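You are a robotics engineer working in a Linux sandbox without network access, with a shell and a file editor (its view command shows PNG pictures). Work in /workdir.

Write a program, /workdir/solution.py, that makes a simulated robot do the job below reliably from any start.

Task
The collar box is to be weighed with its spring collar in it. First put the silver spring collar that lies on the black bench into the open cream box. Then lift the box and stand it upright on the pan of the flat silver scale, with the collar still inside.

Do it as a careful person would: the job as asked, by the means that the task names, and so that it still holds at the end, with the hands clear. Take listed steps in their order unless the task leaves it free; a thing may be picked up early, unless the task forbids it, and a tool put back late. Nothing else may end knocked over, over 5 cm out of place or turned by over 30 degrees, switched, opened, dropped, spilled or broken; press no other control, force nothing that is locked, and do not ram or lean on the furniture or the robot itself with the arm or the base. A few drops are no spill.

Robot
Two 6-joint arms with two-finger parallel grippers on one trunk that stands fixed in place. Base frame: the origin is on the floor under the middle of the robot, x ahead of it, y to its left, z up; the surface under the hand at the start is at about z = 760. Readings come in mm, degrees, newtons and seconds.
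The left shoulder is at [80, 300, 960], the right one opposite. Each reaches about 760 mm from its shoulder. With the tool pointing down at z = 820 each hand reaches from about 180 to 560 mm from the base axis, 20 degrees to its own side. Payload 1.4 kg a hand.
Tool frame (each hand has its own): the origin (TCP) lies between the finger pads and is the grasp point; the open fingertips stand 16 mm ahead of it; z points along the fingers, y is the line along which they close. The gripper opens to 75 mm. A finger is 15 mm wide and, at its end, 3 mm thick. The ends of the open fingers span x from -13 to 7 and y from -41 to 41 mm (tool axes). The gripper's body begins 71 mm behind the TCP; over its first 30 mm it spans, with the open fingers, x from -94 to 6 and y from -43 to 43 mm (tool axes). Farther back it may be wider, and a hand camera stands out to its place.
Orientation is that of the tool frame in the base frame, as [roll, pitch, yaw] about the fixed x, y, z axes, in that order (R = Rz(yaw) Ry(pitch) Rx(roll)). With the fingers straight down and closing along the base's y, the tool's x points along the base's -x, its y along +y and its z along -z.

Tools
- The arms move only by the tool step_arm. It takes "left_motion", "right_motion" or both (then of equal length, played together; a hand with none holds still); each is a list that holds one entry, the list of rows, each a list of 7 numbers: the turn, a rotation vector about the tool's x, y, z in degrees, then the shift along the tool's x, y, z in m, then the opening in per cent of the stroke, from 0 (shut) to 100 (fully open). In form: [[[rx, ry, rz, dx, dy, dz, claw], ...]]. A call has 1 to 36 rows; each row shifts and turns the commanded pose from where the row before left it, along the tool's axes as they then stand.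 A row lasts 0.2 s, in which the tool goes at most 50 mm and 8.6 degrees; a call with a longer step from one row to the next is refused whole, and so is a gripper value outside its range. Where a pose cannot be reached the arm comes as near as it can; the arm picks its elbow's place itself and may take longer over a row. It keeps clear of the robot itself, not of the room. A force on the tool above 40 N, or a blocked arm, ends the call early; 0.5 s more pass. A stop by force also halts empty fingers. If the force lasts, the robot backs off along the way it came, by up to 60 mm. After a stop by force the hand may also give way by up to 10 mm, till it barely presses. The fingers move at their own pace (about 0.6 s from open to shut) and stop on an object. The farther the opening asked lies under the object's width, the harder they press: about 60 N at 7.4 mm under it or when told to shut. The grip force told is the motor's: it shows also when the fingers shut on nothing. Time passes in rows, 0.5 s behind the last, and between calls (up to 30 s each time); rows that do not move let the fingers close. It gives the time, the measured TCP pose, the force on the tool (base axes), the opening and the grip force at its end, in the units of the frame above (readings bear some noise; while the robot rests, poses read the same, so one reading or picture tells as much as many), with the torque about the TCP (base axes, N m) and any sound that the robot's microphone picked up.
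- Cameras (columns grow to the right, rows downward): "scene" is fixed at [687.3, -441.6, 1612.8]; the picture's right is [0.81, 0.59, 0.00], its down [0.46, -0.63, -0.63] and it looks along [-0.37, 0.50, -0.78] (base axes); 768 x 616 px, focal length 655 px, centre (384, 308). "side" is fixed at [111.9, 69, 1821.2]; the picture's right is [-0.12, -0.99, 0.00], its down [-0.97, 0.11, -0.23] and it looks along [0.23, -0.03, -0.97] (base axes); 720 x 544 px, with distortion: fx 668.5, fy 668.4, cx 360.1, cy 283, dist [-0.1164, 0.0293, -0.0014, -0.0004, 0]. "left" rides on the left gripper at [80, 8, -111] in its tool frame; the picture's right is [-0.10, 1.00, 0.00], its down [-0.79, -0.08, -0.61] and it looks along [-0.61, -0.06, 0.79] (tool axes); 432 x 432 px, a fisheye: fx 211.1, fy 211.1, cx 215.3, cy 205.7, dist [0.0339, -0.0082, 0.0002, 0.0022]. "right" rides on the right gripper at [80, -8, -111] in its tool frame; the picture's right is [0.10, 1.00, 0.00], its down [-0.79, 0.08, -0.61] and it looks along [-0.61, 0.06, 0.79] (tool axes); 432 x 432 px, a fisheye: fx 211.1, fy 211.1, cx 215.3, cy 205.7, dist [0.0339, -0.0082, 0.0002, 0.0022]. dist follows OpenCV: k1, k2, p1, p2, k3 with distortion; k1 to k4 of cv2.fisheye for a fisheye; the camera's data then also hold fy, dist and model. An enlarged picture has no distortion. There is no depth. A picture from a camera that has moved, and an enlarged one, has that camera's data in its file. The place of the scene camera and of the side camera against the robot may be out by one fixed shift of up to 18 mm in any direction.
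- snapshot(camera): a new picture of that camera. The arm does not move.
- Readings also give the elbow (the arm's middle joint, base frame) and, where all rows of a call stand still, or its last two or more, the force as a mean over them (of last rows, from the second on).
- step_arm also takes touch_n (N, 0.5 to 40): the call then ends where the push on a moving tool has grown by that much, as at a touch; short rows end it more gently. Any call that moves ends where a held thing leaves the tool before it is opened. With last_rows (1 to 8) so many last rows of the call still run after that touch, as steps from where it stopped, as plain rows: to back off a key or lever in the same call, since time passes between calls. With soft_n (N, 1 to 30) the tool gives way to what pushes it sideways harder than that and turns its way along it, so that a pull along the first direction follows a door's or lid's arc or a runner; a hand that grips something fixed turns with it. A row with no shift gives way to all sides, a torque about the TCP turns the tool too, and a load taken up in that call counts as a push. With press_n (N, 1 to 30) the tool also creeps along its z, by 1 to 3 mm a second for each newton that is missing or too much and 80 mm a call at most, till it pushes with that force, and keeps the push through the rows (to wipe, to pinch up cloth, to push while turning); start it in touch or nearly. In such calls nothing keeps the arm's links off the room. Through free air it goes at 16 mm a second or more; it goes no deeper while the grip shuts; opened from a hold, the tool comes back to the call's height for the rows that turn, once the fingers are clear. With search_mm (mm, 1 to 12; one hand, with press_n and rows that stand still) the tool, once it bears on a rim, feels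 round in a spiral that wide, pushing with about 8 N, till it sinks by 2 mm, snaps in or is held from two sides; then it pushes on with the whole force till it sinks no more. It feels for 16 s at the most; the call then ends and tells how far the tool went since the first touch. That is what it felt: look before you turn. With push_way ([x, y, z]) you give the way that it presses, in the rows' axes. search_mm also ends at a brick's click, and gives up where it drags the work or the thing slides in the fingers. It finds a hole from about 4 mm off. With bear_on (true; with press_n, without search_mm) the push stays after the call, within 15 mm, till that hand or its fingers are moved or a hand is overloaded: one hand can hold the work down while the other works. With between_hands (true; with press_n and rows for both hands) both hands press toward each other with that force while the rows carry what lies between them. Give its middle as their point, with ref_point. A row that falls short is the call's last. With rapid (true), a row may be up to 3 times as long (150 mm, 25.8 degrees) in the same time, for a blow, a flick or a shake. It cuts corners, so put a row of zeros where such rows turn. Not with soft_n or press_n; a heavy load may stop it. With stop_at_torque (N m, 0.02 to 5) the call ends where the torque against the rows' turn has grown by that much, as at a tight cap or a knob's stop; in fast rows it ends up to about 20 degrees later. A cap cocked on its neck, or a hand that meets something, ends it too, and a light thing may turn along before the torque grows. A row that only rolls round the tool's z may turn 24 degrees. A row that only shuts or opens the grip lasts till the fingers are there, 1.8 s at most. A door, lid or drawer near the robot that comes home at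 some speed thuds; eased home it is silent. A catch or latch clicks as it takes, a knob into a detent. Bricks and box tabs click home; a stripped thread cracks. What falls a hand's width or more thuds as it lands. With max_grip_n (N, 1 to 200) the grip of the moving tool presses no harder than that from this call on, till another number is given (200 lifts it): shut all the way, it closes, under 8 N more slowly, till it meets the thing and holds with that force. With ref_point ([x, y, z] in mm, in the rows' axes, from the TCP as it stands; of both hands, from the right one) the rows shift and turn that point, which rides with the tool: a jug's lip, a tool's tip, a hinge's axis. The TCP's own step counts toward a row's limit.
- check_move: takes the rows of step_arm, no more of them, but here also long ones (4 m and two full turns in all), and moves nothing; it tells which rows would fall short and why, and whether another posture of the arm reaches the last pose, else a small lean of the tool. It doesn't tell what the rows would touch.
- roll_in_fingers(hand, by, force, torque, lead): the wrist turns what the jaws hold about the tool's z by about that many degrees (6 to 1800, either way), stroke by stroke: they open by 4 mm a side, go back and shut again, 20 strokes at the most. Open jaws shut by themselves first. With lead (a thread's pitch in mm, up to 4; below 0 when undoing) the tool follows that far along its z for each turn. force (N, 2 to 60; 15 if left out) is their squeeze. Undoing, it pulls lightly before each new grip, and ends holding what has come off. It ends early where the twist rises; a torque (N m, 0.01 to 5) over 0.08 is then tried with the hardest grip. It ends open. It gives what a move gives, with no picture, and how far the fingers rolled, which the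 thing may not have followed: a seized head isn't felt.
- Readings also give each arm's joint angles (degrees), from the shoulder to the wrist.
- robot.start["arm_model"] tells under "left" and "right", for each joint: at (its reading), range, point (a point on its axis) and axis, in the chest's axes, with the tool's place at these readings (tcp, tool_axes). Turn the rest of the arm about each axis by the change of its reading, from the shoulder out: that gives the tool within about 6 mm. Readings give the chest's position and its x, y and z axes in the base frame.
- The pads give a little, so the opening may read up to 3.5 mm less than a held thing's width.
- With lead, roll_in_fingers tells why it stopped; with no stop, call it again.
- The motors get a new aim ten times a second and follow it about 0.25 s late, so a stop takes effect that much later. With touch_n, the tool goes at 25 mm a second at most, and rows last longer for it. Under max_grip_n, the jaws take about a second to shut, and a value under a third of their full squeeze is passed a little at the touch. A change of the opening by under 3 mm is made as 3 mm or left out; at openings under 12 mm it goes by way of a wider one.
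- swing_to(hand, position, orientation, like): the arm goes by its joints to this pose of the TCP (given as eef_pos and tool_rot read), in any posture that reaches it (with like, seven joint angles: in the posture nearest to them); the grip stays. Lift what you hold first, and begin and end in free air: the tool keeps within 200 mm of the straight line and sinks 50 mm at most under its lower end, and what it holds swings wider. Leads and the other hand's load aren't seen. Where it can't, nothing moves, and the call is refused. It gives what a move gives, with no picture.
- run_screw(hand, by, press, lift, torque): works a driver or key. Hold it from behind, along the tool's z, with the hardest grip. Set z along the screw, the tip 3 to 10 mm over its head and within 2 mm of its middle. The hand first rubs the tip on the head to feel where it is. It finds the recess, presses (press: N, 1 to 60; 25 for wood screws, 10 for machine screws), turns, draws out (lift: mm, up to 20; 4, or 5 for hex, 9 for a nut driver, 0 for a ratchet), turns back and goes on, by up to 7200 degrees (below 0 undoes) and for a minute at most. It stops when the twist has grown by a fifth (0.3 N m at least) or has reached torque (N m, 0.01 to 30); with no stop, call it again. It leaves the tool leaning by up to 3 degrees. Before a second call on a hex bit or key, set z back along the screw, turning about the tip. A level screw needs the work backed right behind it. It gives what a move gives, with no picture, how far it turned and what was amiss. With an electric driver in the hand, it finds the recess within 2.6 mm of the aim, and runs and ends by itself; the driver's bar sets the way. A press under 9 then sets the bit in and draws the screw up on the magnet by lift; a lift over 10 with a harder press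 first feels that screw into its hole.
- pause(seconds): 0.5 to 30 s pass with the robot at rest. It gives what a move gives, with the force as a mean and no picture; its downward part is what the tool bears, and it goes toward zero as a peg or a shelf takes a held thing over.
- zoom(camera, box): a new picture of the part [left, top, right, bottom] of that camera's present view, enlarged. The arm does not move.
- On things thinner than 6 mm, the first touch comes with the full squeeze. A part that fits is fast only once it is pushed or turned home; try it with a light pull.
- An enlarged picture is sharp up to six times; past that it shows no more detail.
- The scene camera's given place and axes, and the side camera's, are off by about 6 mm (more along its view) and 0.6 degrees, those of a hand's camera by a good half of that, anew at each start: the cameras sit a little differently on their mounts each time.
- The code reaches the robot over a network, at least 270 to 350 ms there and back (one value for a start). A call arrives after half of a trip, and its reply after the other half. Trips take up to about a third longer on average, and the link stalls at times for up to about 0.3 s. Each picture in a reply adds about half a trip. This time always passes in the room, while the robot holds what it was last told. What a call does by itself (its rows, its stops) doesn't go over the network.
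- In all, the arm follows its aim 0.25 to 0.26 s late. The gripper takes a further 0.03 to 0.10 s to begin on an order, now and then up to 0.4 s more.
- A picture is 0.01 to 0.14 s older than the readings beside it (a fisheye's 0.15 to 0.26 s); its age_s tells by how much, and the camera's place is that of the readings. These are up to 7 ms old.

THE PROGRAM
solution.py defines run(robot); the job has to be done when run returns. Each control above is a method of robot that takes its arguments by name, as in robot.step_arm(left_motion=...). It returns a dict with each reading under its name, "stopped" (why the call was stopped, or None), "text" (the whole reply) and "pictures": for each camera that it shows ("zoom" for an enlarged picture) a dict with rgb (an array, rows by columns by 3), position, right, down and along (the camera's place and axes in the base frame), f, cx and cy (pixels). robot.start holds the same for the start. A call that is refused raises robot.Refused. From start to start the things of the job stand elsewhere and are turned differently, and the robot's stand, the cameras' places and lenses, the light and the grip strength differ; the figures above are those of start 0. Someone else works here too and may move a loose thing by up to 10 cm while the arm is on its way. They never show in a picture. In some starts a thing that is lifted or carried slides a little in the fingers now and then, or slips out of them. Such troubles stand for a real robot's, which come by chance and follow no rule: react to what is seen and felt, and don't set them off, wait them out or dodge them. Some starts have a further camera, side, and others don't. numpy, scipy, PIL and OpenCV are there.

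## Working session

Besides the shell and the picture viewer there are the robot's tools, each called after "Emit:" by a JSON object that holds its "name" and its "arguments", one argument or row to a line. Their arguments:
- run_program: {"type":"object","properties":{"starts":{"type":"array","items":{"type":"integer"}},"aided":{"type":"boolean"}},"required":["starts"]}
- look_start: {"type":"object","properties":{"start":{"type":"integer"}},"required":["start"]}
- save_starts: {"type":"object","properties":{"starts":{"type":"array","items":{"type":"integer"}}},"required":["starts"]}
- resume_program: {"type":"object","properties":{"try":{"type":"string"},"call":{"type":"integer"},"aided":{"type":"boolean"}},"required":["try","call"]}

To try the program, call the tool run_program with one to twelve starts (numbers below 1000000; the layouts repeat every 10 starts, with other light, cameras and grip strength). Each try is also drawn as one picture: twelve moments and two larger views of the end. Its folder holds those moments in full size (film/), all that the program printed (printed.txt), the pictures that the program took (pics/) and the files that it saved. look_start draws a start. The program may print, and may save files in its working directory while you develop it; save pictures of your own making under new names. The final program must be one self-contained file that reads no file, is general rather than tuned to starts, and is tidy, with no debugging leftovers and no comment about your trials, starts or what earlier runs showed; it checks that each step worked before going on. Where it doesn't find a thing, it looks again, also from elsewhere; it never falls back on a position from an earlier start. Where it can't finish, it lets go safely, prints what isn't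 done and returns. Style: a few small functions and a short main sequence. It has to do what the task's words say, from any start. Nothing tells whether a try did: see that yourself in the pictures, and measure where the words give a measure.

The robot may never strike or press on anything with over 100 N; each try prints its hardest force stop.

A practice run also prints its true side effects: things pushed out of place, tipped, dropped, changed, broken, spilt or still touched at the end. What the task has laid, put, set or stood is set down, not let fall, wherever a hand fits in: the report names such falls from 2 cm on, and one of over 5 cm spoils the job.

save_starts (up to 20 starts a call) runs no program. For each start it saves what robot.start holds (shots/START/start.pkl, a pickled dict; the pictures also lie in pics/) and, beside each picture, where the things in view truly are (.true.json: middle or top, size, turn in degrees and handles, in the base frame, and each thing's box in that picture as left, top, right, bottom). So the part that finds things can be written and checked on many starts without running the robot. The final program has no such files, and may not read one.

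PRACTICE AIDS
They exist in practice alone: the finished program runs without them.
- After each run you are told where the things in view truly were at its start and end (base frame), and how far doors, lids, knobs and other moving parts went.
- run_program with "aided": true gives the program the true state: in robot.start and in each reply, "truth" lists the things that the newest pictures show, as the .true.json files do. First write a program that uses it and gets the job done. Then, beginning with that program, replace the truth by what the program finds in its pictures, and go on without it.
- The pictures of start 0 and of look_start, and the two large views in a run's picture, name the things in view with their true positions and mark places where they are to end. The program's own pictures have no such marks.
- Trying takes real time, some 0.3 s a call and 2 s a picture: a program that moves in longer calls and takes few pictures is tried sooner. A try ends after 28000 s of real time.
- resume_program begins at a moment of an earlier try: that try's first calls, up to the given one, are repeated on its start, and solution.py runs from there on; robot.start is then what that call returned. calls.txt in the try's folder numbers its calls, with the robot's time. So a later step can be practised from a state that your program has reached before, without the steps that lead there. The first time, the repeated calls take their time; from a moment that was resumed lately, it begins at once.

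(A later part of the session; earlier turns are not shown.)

```bash
cd /workdir && ./sm.py 009
```

```text
009_start11 187.9 | 33.3:Gr9 51.9:w50/0 90.5:Gr59 92.5:NOTE held [-0 -3 -7 | 3.5 -6.5 2.3] 0.64 92.5:drop plan -25.9 101.7:NOTE held [-2 3 -0 | -0.9 -0.8 2.7] 0.64 117.4:w70/0 125.6:NOTE in box 0.72 147.5:Gl9 181.0:w50/0 187.9:on scale? [24 -3 21 | 91.0 0.0 -0.6] button 23
009_start12 430.7 | 29.0:!stopped in row 5 (left hand): the arm was blocked (hand on something o 29.0:MOVED box [5, 6, 1] -3 40.9:!['left hand out of reach, approached as far as the arm can: row 36 (ro 53.4:!['right hand out of reach, approached as far as the arm can: row 12 (r 54.6:!['right hand out of reach, approached as far as the arm can: row 2 (ro 55.7:!['right hand out of reach, approached as far as the arm can: row 1 (ro 60.2:!['right hand out of reach, approached as far as the arm can: row 1 (ro 69.0:!["right hand out of reach, approached as far as the arm can: row 7 (ro 70.1:!["right hand out of reach, approached as far as the arm can: row 1 (ro 84.5:!['left hand out of reach, approached as far as the arm can: row 3 (row 99.2:!["right hand out of reach, approached as far as the arm can: row 1 (ro 101.6:!stopped in row 8 (right hand): the force on the tool passed its limit  112.6:MOVED box [-6, 5, 
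009_start16 180.7 | 32.3:Gl9 47.9:w50/0 83.3:Gl61 85.5:NOTE held [3 -1 -8 | 6.1 -2.3 -4.8] 0.65 85.5:drop plan -24.8 92.4:NOTE held [0 -0 1 | -2.8 -3.5 -1.5] 0.66 110.7:w71/0 119.5:NOTE in box 0.57 143.7:Gl9 174.1:w50/0 180.7:on scale? [23 5 19 | -35.9 -1.1 0.7] button 26
009_start18 244.4 | 30.1:Gr8 47.4:!['heard: click'] 54.0:w51/0 75.0:!['right hand out of reach, approached as far as the arm can: row 26 (r 80.4:!['right hand out of reach, approached as far as the arm can: row 4 (ro 81.7:!['right hand out of reach, approached as far as the arm can: row 2 (ro 86.8:!stopped in row 13 (right hand): the force on the tool passed its limit 90.2:!stopped in row 7 (right hand): the force on the tool passed its limit  128.0:Gr60 130.2:NOTE held [-4 -1 0 | -0.2 6.2 0.5] 0.68 130.2:drop plan -42.2 140.2:NOTE held [1 -1 -1 | 1.2 -3.2 4.2] 0.64 158.2:w70/0 165.9:NOTE in box 0.59 212.7:Gl9 236.8:w50/0 244.4:on scale? [20 1 20 | 92.3 -0.1 -0.6] button 20
009_start20 257.3 | 30.3:Gl8 43.0:w50/0 81.6:Gl9 94.2:w50/0 158.2:Gr60 160.3:NOTE held [-3 2 -3 | -3.0 2.8 3.0] 0.68 160.3:drop plan -22.7 167.5:NOTE held [-2 -3 -2 | 1.6 2.0 -1.4] 0.68 189.1:w70/0 198.4:NOTE in box 0.71 224.7:Gl9 251.5:w50/0 257.3:on scale? [19 0 16 | -36.5 0.2 -0.1] button 19
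009_start24 186.7 | 31.9:Gl9 48.5:w50/0 86.0:Gl60 88.0:NOTE held [0 -0 -2 | -0.0 1.1 0.6] 0.41 88.0:drop plan -25.6 96.9:NOTE held [4 0 -5 | 1.4 2.5 0.3] 0.51 117.2:w70/0 127.5:NOTE in box 0.75 149.3:Gl9 179.8:w50/0 186.7:on scale? [21 -1 19 | 92.9 0.5 -0.2] button 22
009_start35 227.0 | 52.9:Gr8 70.4:w50/0 126.4:Gr60 128.5:NOTE held [-0 -0 -3 | -1.4 2.6 3.6] 0.68 128.5:drop plan -25.1 138.6:NOTE held [0 -0 -0 | 1.1 -2.1 0.3] 0.71 157.4:w70/0 166.2:NOTE in box 0.81 189.8:Gl8 219.4:w50/0 227.0:on scale? [20 -0 22 | 89.8 -0.2 0.2] button 19
009_start38 211.3 | 33.5:Gr9 57.1:w50/0 93.5:Gr61 95.6:NOTE held [-5 1 -4 | 0.7 4.0 -1.7] 0.66 95.6:drop plan -43.0 105.1:NOTE held [1 1 -5 | 0.1 1.8 1.5] 0.66 125.7:w70/0 135.9:NOTE in box 0.67 184.0:Gr9 203.3:w50/0 211.3:on scale? [18 0 17 | 92.4 0.1 -0.1] button 18
```

```bash
cd /workdir && sed -n 1,520p dev.py
```

```text
"""Put the spring collar into the box, then stand the box on the scale.

Lengths are in mm, angles in degrees, poses are 4x4 matrices. The scene camera sets the frame.
A hand finds its true pose in that frame by matching the bench's speckles in its own picture.
"""
import itertools

import cv2
import numpy as np
from numpy.linalg import inv, norm
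from scipy.optimize import least_squares
from scipy.spatial.transform import Rotation

BENCH = 760.0
WORK_AREA = np.array([[220, -620], [820, 620]])
BOX_HEIGHT, BOX_FLOOR, WALL_SLOPE = 177.0, 3.0, 0.065
BOX_RIM, BOX_MOUTH, BOX_FOOT, BOX_LATCHES = (135, 97.5, 35), (125.3, 88, 27), (115.5, 78.5, 22), (155, 45, 5)
SCALE_HEIGHT = 18.0
PAN_MIDDLE, TARE_BUTTON = (18, 0, SCALE_HEIGHT), (-86, -55, SCALE_HEIGHT)
RING_RADIUS = 27.5
SHOULDER = {"left": np.array([60.0, 300, 960]), "right": np.array([60.0, -300, 960])}
WRIST = (-43.6, 0, -166.4)
STROKE = 75.0
UP = np.array([0.0, 0, 1])


class GiveUp(Exception):
    """The job cannot be finished."""


# ---------------------------------------------------------------- geometry

def frame(x=0, y=0, z=0, yaw=0, pitch=0, roll=0):
    """A pose, or a stack of poses where the arguments are arrays."""
    values = np.stack(np.broadcast_arrays(x, y, z, roll, pitch, yaw), -1).astype(float)
    pose = np.zeros(values.shape[:-1] + (4, 4))
    turn = Rotation.from_euler("xyz", values[..., 3:].reshape(-1, 3), degrees=True)
    pose[..., :3, :3] = turn.as_matrix().reshape(values.shape[:-1] + (3, 3))
    pose[..., :3, 3], pose[..., 3, 3] = values[..., :3], 1
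    return pose


def tool(x=0, y=0, z=0, yaw=0, lean=0, roll=0):
    """A tool pose with the fingers down; lean points them forward, roll to the left."""
    return frame(x, y, z, yaw, -lean, roll) @ frame(pitch=180)


def apply(pose, points):
    return np.asarray(points) @ np.swapaxes(pose[..., :3, :3], -1, -2) + pose[..., None, :3, 3]


def raised(pose, mm):
    return frame(z=mm) @ pose


def nudged(pose, x, y, z, yaw=0, pitch=0, roll=0):
    """The pose shifted along, and turned in place about, the base axes."""
    place = frame(*pose[:3, 3])
    return place @ frame(x, y, z, yaw, pitch, roll) @ inv(place) @ pose


def wrap(angle):
    return (angle + 180) % 360 - 180


def heading(vector):
    return np.degrees(np.arctan2(vector[..., 1], vector[..., 0]))


def tilt(pose):
    return np.degrees(np.arccos(np.clip(pose[..., 2, 2], -1, 1)))


def apart(a, b):
    """Distance and angle between two poses."""
    turn = Rotation.from_matrix(a[:3, :3].T @ b[:3, :3])
    return norm(a[:3, 3] - b[:3, 3]), np.degrees(turn.magnitude())


def outside(points, half_x, half_y, radius):
    """Signed distance from a rounded rectangle, seen from above."""
    a, b = abs(points[..., 0]) - half_x + radius, abs(points[..., 1]) - half_y + radius
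    return np.hypot(a.clip(0), b.clip(0)) + np.minimum(np.maximum(a, b), 0) - radius


def search(score, middle, spread, count=500, rounds=8):
    """Maximise score(*values) by drawing samples ever closer round the best ones."""
    random = np.random.default_rng(0)
    samples = np.vstack([middle, middle + random.normal(size=(2 * count, len(middle))) * spread])
    for _ in range(rounds):
        scores = score(*samples.T)
        best = samples[np.argsort(-scores)[:count // 10]]
        scatter = 1.5 * np.cov(best.T) + 1e-4 * np.eye(len(middle))
        samples = np.vstack([best, random.multivariate_normal(best.mean(0), scatter, count)])
    return best[0], scores.max()


# ---------------------------------------------------------------- what the things look like

def outline(half_x, half_y, radius, z, step, at=(0, 0)):
    """Short pieces of edge (pairs of points) round a rounded rectangle."""
    turn = np.radians(np.r_[0:90:9j, 90:180:9j, 180:270:9j, 270:360:9j, 0])
    corner = np.repeat([[1, 1], [-1, 1], [-1, -1], [1, -1], [1, 1]], [9, 9, 9, 9, 1], 0)
    line = corner * [half_x - radius, half_y - radius] + radius * np.c_[np.cos(turn), np.sin(turn)] + at
    run = np.r_[0, np.cumsum(norm(np.diff(line, axis=0), axis=1))]
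    s = np.arange(0, run[-1] - 1, step)[:, None] + [0, 1]
    return np.stack([np.interp(s, run, line[:, 0]), np.interp(s, run, line[:, 1]), z + 0 * s], -1)


def strokes(corners, count):
    """Short pieces of edge along the straight lines from corner to corner."""
    start, run = np.array(corners[:-1])[:, None, None], np.diff(corners, axis=0)[:, None, None]
    share = (np.arange(count)[:, None, None] + np.array([[0.5], [0.6]])) / count
    return (start + share * run).reshape(-1, 2, 3)


FINGER = np.vstack([strokes([(-6, 37.5, 15), (-42, 37.5, -37)], 14),
                    strokes([(7, 39.4, 16), (7, 44, -13), (7, 60, -50.5), (7, 60, -62), (7, 48, -62)], 8)])
HANDLE = np.vstack([strokes([(29, -14, 19), (91, -45, 19)], 15), strokes([(56, -27.5, 3), (91, -45, 3)], 9)])
EDGES = {
    "fingers": np.vstack([FINGER, FINGER * [1, -1, 1]]),
    "box": np.vstack([outline(*BOX_RIM, 175, 12), outline(*BOX_MOUTH, 175, 12), outline(*BOX_FOOT, 3, 16)]),
    "scale": np.vstack([outline(109, 84, 17, 17, 8), outline(12, 30, 1, 17, 7, (-86, 0)),
                        outline(9, 9, 9, 17, 7, TARE_BUTTON[:2])]),
    "collar": np.vstack([*(outline(RING_RADIUS, RING_RADIUS, RING_RADIUS, z, 7) for z in (3, 11, 19)),
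                         HANDLE, HANDLE * [1, -1, -1] + [0, 0, 22]]),
}
GOOD_MATCH = 0.45
COLLAR_BALLS = np.array([(*piece[0], 3) for piece in EDGES["collar"][::3]]
                        + [(91, y, z, 4) for y in (-45, 45) for z in (4, 18)])


def hand_balls(opening):
    """The hand as balls (x, y, z, radius) in the tool frame; the first eight are the fingers."""
    half = opening / 2
    finger = [(3, half, 12, 4), (-9, half, 12, 4), (2, half + 8, -20, 6), (-38, half + 8, -22, 6)]
    slide = [(x, half + 22, -55, 6) for x in (3, -45, -87)] + [(x, 37, -70, 6) for x in (2, -43, -87)]
    body = [(-44, 0, z, 30) for z in (-105, -130, -155, -180)] + [(-75, 0, -102, 20)]
    camera = [(87, 0, -115, 20), (55, 0, -120, 12), (20, 0, -122, 12)]
    return np.array([(x, side * y, z, r) for x, y, z, r in finger + slide for side in (-1, 1)] + body + camera)


# ---------------------------------------------------------------- pictures

def project(picture, points):
    offset = points - picture["position"]
    x, y, z = (offset @ picture[axis] for axis in ("right", "down", "along"))
    if picture.get("model") == "fisheye":
        radius = np.hypot(x, y) + 1e-9
        angle = np.arctan2(radius, z)
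        gain = angle * np.polyval([*picture["dist"][::-1], 1], angle * angle) / radius
    else:
        gain = 1 / np.maximum(z, 1e-3)
    return np.stack([picture["cx"] + picture["f"] * gain * x, picture["cy"] + picture["f"] * gain * y], -1)


def moved(picture, motion):
    """The picture with its camera's pose corrected by a rigid motion."""
    axes = {axis: motion[:3, :3] @ picture[axis] for axis in ("right", "down", "along")}
    return {**picture, **axes, "position": apply(motion, [picture["position"]])[0]}


def prepared(picture):
    """The picture with a grey copy and a mask of its usable pixels."""
    grey = np.sqrt(picture["rgb"].astype(np.float32).mean(2))
    return {**picture, "grey": grey, "clear": np.pad(np.ones(np.subtract(grey.shape, 4), np.float32), 2)}


def mask_hand(picture, pose, opening):
    """Mask out of a hand's picture the hand itself and the lens's dark rim."""
    clear = picture["clear"]
    rows, columns = np.indices(clear.shape)
    clear[np.hypot(rows - len(clear) / 2, columns - len(clear) / 2) > 0.565 * len(clear)] = 0
    near, far = opening / 2 - 3, opening / 2 + 32
    finger = np.array([(9, near, 20), (9, near + 9, 20), (-15, near, 20), (-92, near, -48), (9, near, -60), (9, far, -48)])
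    body = np.array([(x, y, z) for y in (-48, 48) for x, z in ((-92, -55), (9, -50), (-10, -150))])
    for part in (finger, finger * [1, -1, 1], body):
        cv2.fillConvexPoly(clear, cv2.convexHull(project(picture, apply(pose, part)).astype(np.int32)), 0)


def mask_balls(picture, balls):
    radii = picture["f"] * (balls[:, 3] + 8) / norm(balls[:, :3] - picture["position"], axis=1)
    for centre, radius in zip(project(picture, balls[:, :3]), radii):
        cv2.circle(picture["clear"], centre.astype(int), int(radius), 0, -1)


def without_box(picture, box):
    """The picture with the box masked out, patch by patch of its floor and walls."""
    rim = outline(*np.add(BOX_RIM, 5), 0, 15)[:, 0]
    sizes, heights = np.r_[0, 0.4, np.linspace(0.85, 1.03, 8)], np.r_[0, 0, np.linspace(0, BOX_HEIGHT + 2, 8)]
    rings = apply(box, rim * sizes[:, None, None] + heights[:, None, None] * UP)
    onward = np.roll(rings, 1, 1)
    patches = np.stack([rings[:-1], rings[1:], onward[1:], onward[:-1]], 2).reshape(-1, 4, 3)
    ahead = ((patches - picture["position"]) @ picture["along"]).min(1) > 0
    clear = picture["clear"].copy()
    for patch in project(picture, patches[ahead]):
        cv2.fillConvexPoly(clear, patch.astype(np.int32), 0)
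    return {**picture, "clear": clear}


def within_box(picture, box):
    """The picture with all but the box's inside masked out."""
    mouth = project(picture, apply(box, outline(*BOX_MOUTH, BOX_HEIGHT, 10)[:, 0])).astype(np.int32)
    return {**picture, "clear": picture["clear"] * cv2.fillPoly(np.zeros_like(picture["clear"]), [mouth], 1)}


def sample(image, pixels):
    return cv2.remap(image, pixels.astype(np.float32), None, cv2.INTER_LINEAR)


def level_grid(area, mm, z):
    x, y = np.meshgrid(np.arange(area[0][0], area[1][0], mm), np.arange(area[0][1], area[1][1], mm))
    return np.dstack([x, y, z + 0 * x]).astype(float)


def from_above(picture, grid):
    """The picture laid out on a level grid, and where on it the view is clear."""
    pixels, ray = project(picture, grid), picture["position"] - grid
    clear = (sample(picture["clear"], pixels) > 0.99) & (norm(ray, axis=-1) < 3 * ray[..., 2])
    return sample(picture["grey"], pixels), clear


def edge_field(grey, width=1):
    """Edge directions as doubled-angle vectors, of length near 1 on a clean edge."""
    grey = cv2.GaussianBlur(grey, (0, 0), 0.6)
    gx, gy = cv2.Sobel(grey, -1, 1, 0) / 8, cv2.Sobel(grey, -1, 0, 1) / 8
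    parts = cv2.GaussianBlur(np.dstack([gx * gx - gy * gy, 2 * gx * gy, gx * gx + gy * gy]), (0, 0), 0.9)
    return parts[..., :2] / (cv2.dilate(parts[..., 2], np.ones((width, width)))[..., None] + 0.02)


def across(direction):
    """The doubled-angle vector of an edge that runs in this direction."""
    dx, dy = direction[..., 0], direction[..., 1]
    return np.stack([dy * dy - dx * dx, -2 * dx * dy], -1) / (dx * dx + dy * dy + 1e-12)[..., None]


def sweep(picture, name, area, z, facing=0, count=1):
    """The best few level poses of a thing within an area; facing decides between turns that look alike."""
    edges, mm = EDGES[name], {"box": 4, "scale": 3, "collar": 2.5}[name]
    pad = int(norm(edges[..., :2], axis=-1).max() / mm) + 2
    fields = {}
    for height in set(edges[:, 0, 2]):
        grid = level_grid(area + mm * np.array([[-pad], [pad]]), mm, z + height)
        grey, clear = from_above(picture, grid)
        fields[height] = edge_field(grey) * clear[..., None]
    half_turn = 90 if name == "box" else 180
    yaws, scores = facing + np.arange(-half_turn, half_turn, 120 / pad), []
    for yaw in yaws:
        pieces = apply(frame(yaw=yaw), edges) / mm
        score = 0.06 * len(edges) * np.cos(np.radians(yaw - facing)) * (name == "scale")
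        for height, field in fields.items():
            layer = pieces[edges[:, 0, 2] == height]
            template = np.zeros((2 * pad + 1, 2 * pad + 1, 2), np.float32)
            cells = np.round(layer[:, 0]).astype(int) + pad
            np.add.at(template, (cells[:, 1], cells[:, 0]), across(layer[:, 1] - layer[:, 0]))
            score = score + cv2.matchTemplate(field, template, cv2.TM_CCORR)
        scores.append(score)
    best, turn, poses = np.max(scores, 0), np.argmax(scores, 0), []
    for _ in range(count):
        row, column = np.unravel_index(best.argmax(), best.shape)
        poses.append(frame(*grid[row + pad, column + pad, :2], z, yaws[turn[row, column]]))
        cv2.circle(best, (int(column), int(row)), int(35 / mm), -1, -1)
    return poses


def fit(picture, name, pose, doubt):
    """Refine a thing's pose on its edges; doubt is in x, y, z, yaw, pitch and roll.

    Gives the pose and the share of its edges that the picture confirms.
    """
    edges, values = EDGES[name], np.zeros(6)
    pivot = frame(*edges.mean((0, 1)))
    broad, sharp = (edge_field(picture["grey"], width) * picture["clear"][..., None] for width in (1, 5))

    def posed(*values):
        return pose @ pivot @ frame(*(v * d for v, d in zip(values, doubt))) @ inv(pivot)

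    def match(field, poses):
        pixels = project(picture, apply(poses, edges.reshape(-1, 3)))
        return (sample(field, pixels[:, ::2]) * across(pixels[:, 1::2] - pixels[:, ::2])).sum(-1).mean(-1)

    for field, blur, spread in ((broad, 3, 1), (sharp, 0.8, 0.25)):
        field = cv2.GaussianBlur(field, (0, 0), blur)
        values, _ = search(lambda *v: match(field, posed(*v)) - 0.002 * np.square(v).sum(0), values, spread)
    found = posed(*values)
    in_view = sample(picture["clear"], project(picture, apply(found, edges))).mean()
    DBG.fit(name, [picture], edges, project, apply, pose, found, match(broad, found[None])[0] / (0.4 + 0.6 * in_view), doubt, in_view) #DBG
    return found, match(broad, found[None])[0] / (0.4 + 0.6 * in_view)


def speckles(picture, grid):
    """The bench's fine pattern on a level grid, blank where something bright is in the way."""
    grey, clear = from_above(picture, grid)
    ground = cv2.morphologyEx(grey, cv2.MORPH_OPEN, np.ones((7, 7)))
    clear &= cv2.dilate(ground, np.ones((7, 7))) < 1.35 * np.percentile(ground[clear] if clear.any() else ground, 35)
    return (cv2.GaussianBlur(grey, (0, 0), 1) - cv2.GaussianBlur(grey, (0, 0), 4)) * clear, clear


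def speckle_pairs(picture, reference, grid, reach, half=15):
    """Bench points as a picture places them, and where the reference shows the same speckles."""
    (seen, clear), (known, _) = speckles(picture, grid), speckles(reference, grid)
    edge, pairs = half + reach, []
    for row, column in itertools.product(range(edge, len(grid) - edge, 12), range(edge, grid.shape[1] - edge, 12)):
        patch = np.s_[row - half:row + half + 1, column - half:column + half + 1]
        if clear[patch].mean() < 0.8:
            continue
        window = known[row - edge:row + edge + 1, column - edge:column + edge + 1]
        match = cv2.matchTemplate(window, seen[patch], cv2.TM_CCOEFF_NORMED)
        _, peak, _, (j, i) = cv2.minMaxLoc(match)
        if peak > 0.45 and 0 < min(i, j) and max(i, j) < 2 * reach:
            fine = [(a - c) / (2 * (a - 2 * b + c) - 1e-9) for a, b, c in (match[i, j - 1:j + 2], match[i - 1:i + 2, j])]
            there = grid[row + i - reach, column + j - reach] + np.r_[fine, 0] * (grid[1, 1] - grid[0, 0])
            pairs.append((grid[row, column], there))
    return np.array(pairs).reshape(-1, 2, 3)


def register(picture, reference, doubt):
    """The motion that lays a hand's picture onto the scene's bench; none if too few speckles agree.

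    doubt is how many mm the camera's place may be off.
    """
    middle = (picture["position"] + 130 * picture["along"])[:2]
    grid = level_grid([middle - 320, middle + 320], 1.5, BENCH)
    eye, values = frame(*picture["position"]), np.zeros(6)

    def motion(values):
        return eye @ frame(*values) @ inv(eye)

    def misfit(values):
        errors = project(moved(picture, motion(values)), points) - pixels
        return np.r_[errors.ravel(), values * [2, 2, 2, 10, 10, 10] / doubt]

    for reach, slack, needed in ((10 + doubt, 4, 12), (6, 2, 12), (4, 1.5, 40)):
        guess = moved(picture, motion(values))
        pairs = speckle_pairs(guess, reference, grid, reach)
        flat = pairs[..., :2].astype(np.float32)
        if len(pairs) >= needed:
            pairs = pairs[np.flatnonzero(cv2.findHomography(flat[:, 0], flat[:, 1], cv2.RANSAC, slack)[1])]
        if len(pairs) < needed:
            DBG.log('register: few', reach, len(flat), len(pairs)) #DBG
            return np.eye(4)
        pixels, points = project(guess, pairs[:, 0]), pairs[:, 1]
        values = least_squares(misfit, values, loss="soft_l1").x
    DBG.log('register', np.round(values, 1), len(flat), len(pairs)) #DBG
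    return motion(values)


# ---------------------------------------------------------------- reach and room

def wrist_frame(hand, pose):
    """The frame at the wrist that follows the tool but for its last turn; x points away from the arm."""
    place, along = apply(pose, [WRIST])[..., 0, :], pose[..., :3, 2]
    outward = np.cross(along, np.cross(UP, place - SHOULDER[hand]))
    outward /= norm(outward, axis=-1, keepdims=True)
    wrist = pose.copy()
    wrist[..., :3, :] = np.stack([outward, np.cross(along, outward), along, place], -1)
    return wrist


def posture(hand, pose):
    """For a pose as read: the slack to the arm's limits in mm, the last joint's angle, balls round the arm."""
    upper_arm, forearm, link = 264, 252, 74
    wrist = wrist_frame(hand, pose)
    offset = wrist[..., :3, 3] - SHOULDER[hand]
    radial = offset * [1, 1, 0] / norm(offset[..., :2], axis=-1, keepdims=True)
    ahead, down = (pose[..., :3, 2] * radial).sum(-1), pose[..., 2, 2]
    pitch = np.arctan2(down, ahead)
    out, high = (offset * radial).sum(-1) - 20 - link * np.cos(pitch), offset[..., 2] - link * np.sin(pitch)
    span = np.hypot(out, high)
    cosine = (span ** 2 + forearm ** 2 - upper_arm ** 2) / (2 * span * forearm)
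    slope = np.arctan2(high, out) - np.arccos(cosine.clip(-1, 1))
    bend, sway = np.degrees(slope - pitch) - 13.8, np.degrees(np.arccos(np.hypot(ahead, down).clip(0, 1)))
    twist = wrap(heading((inv(wrist) @ pose)[..., :3, 0]) + 180)
    slack = np.min([511 - span, span - 130, 3 * (87 - abs(bend)), 3 * (117 - abs(twist)), 3 * (80 - sway)], 0)
    joint = SHOULDER[hand] + (out + 20)[..., None] * radial + high[..., None] * UP
    elbow, crook = (joint - length * (np.cos(angle)[..., None] * radial + np.sin(angle)[..., None] * UP)
                    for length, angle in ((forearm, slope), (245, slope - 0.2)))
    fore = joint[..., None, :] + np.array([[0], [0.2], [0.45], [0.7], [0.95]]) * (crook - joint)[..., None, :]
    upper = SHOULDER[hand] + np.linspace([0], [1], 5) * (elbow - SHOULDER[hand])[..., None, :]
    centres = np.concatenate([apply(wrist, [(40, 0, 0), (75, 0, 0)]), fore, upper], -2)
    return slack, twist, with_radii(centres, [36, 40, 48, 40, 40, 40, 45, 45, 40, 40, 40, 48])


def with_radii(centres, radii):
    return np.concatenate([centres, np.broadcast_to(radii, centres.shape[:-1])[..., None]], -1)


def placed(pose, balls):
    return with_radii(apply(pose, balls[..., :3]), balls[..., 3])


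def gap_outside(box, balls):
    """The least distance of balls from the box, taken as solid."""
    points = apply(inv(box), balls[..., :3])
    aside, above = np.minimum(outside(points, *BOX_RIM), outside(points, *BOX_LATCHES)), points[..., 2] - BOX_HEIGHT
    gap = np.hypot(aside.clip(0), above.clip(0)) + np.minimum(np.maximum(aside, above), 0)
    return (gap - balls[..., 3]).min(-1)


def gap_inside(box, balls):
    """The least distance from the box's walls of balls that are in it or over it."""
    points = apply(inv(box), balls[..., :3])
    above = points[..., 2] - BOX_HEIGHT
    within = WALL_SLOPE * above.clip(max=0) - outside(points, *BOX_MOUTH)
    gap = np.hypot(within.clip(0), above.clip(0)) + np.minimum(np.maximum(within, above), 0)
    return (gap - balls[..., 3]).min(-1)


def steps(poses, mm=25, degrees=5):
    """The poses with others put between them, so that no step is longer than given."""
    result = [poses[0]]
    for a, b in zip(poses, poses[1:]):
        distance, angle = apart(a, b)
        turn = Rotation.from_matrix(a[:3, :3].T @ b[:3, :3]).as_rotvec()
        for share in np.linspace(0, 1, 1 + int(np.ceil(max(distance / mm, angle / degrees))))[1:]:
            pose = a + share * (b - a)
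            pose[:3, :3] = a[:3, :3] @ Rotation.from_rotvec(share * turn).as_matrix()
            result.append(pose)
    return np.array(result)


def leaned_into_reach(hand, pose, slack=0):
    """A pose as read, with the fingers pointed outward just as far as the arm needs to get there."""
    radial = frame(*pose[:3, 3], heading(pose[:3, 3] - SHOULDER[hand]))
    choices = radial @ frame(pitch=-np.arange(60)) @ inv(radial) @ pose
    return choices[posture(hand, choices)[0].clip(max=slack).argmax()]


# ---------------------------------------------------------------- the robot

class Arm:
    """One arm, moved and read in true poses."""

    def __init__(self, cell, hand):
        self.cell, self.hand = cell, hand
        self.shift, self.skew, self.mount = np.eye(4), np.eye(4), np.eye(4)
        self.aim, self.opening = self.read(), STROKE
        self.collar, self.taken_at = None, None

    def reading(self, name):
        return self.cell.readings[f"{self.hand}_{name}"]

    def read(self):
        return frame(*self.reading("eef_pos"), *self.reading("tool_rot")[::-1])

    def as_true(self, read):
        wrist = wrist_frame(self.hand, read)
        return self.shift @ wrist @ self.skew @ inv(wrist) @ read

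    def as_read(self, pose):
        pose = inv(self.shift) @ pose
        wrist = wrist_frame(self.hand, pose)
        return wrist @ inv(self.skew) @ inv(wrist) @ pose

    def pose(self):
        return self.as_true(self.read())

    def slack(self, pose):
        return posture(self.hand, self.as_read(pose))[0]

    def reachable(self, pose):
        return self.as_true(leaned_into_reach(self.hand, self.as_read(pose), 12))

    def balls(self, pose, opening, collar=None):
        """Balls round the hand, the arm and the collar, if its pose in the tool frame is given."""
        parts = [placed(pose, hand_balls(opening)), placed(self.shift, posture(self.hand, self.as_read(pose))[2])]
        return np.concatenate(parts + ([] if collar is None else [placed(pose @ collar, COLLAR_BALLS)]), -2)

    def send(self, rows):
        """Play rows; tells whether they ran to their end."""
        for first in range(0, len(rows), 36):
            chunk = [[*map(float, row), 100 * self.opening / STROKE] for row in rows[first:first + 36]]
            self.cell.readings = self.cell.robot.step_arm(**{f"{self.hand}_motion": [chunk]})
            DBG.log(' ', self.hand, len(chunk), DBG.p(self.pose(), 1), 'F', np.round(self.reading('force')), 'w', self.reading('width'), self.reading('gripper_force'), self.cell.readings['stopped'] or '', [l[:150] for l in self.cell.readings['text'].split('\n') if 'reach' in l or 'sound' in l or 'heard' in l] or '') #DBG
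            if self.cell.readings["stopped"]:
                self.aim = self.read()
                return False
        return True

    def move(self, goals, mm=25, unload=False):
        """Go through the goals. The command keeps its lead over the soft joints, unless told to unload."""
        read = self.read()
        lead = frame(*self.aim[:3, 3]) @ inv(frame(*read[:3, 3]))
        turn = inv(read) @ inv(lead) @ self.aim
        aims = [lead @ goal @ turn for goal in steps([read, *map(self.as_read, goals)], mm)[1:]]
        if unload:
            aims[-1:] = [self.as_read(goals[-1])]
        aims = steps([self.aim, *(leaned_into_reach(self.hand, aim) for aim in aims)], 1.3 * mm, 8)
        changes = inv(aims[:-1]) @ aims[1:]
        self.aim = aims[-1]
        return self.send([np.r_[Rotation.from_matrix(c[:3, :3]).as_rotvec(degrees=True), c[:3, 3] / 1000] for c in changes])

    def settle(self, goals, mm=25, within=2.5):
        """Go through the goals, then correct what is left of the way to the last."""
        DBG.log('to', DBG.p(goals[-1], 1)) #DBG
        free = self.move(goals, mm)
        for _ in range(2):
            if free and apart(self.pose(), goals[-1])[0] > within:
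                free = self.move(goals[-1:], mm)
        return free

    def travel(self, goal, within=4):
        """Go to a goal in free air, as high as it takes to clear the box."""
        start, goal, box = self.pose(), self.reachable(goal), self.cell.things.get("box")
        twists = [posture(self.hand, self.as_read(pose))[1] for pose in (start, goal)]
        lowest = max(start[2, 3], goal[2, 3], BENCH + 80)
        for top in np.arange(lowest, max(lowest + 1, BENCH + 330), 20):
            corners = [raised(pose, top - pose[2, 3]) for pose in (start, goal)]
            if abs(twists[0] - twists[1]) > 150:
                middle = (corners[0][:3, 3] + corners[1][:3, 3]) / 2
                corners.insert(1, tool(*middle, heading(middle - SHOULDER[self.hand])))
            route = np.array([self.reachable(pose) for pose in steps([start, *corners, goal])])
            gaps = [np.inf] if box is None else gap_outside(box, self.balls(route, self.opening, self.collar))
            if min(gaps) >= min(35, gaps[0] - 3, gaps[-1] - 3):
                break
        return self.settle([*route[1:-1], goal], within=within)

    def park(self):
        side = np.sign(SHOULDER[self.hand][1])
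        home = self.reachable(tool(290, side * 360, BENCH + 270, side * 15))
```

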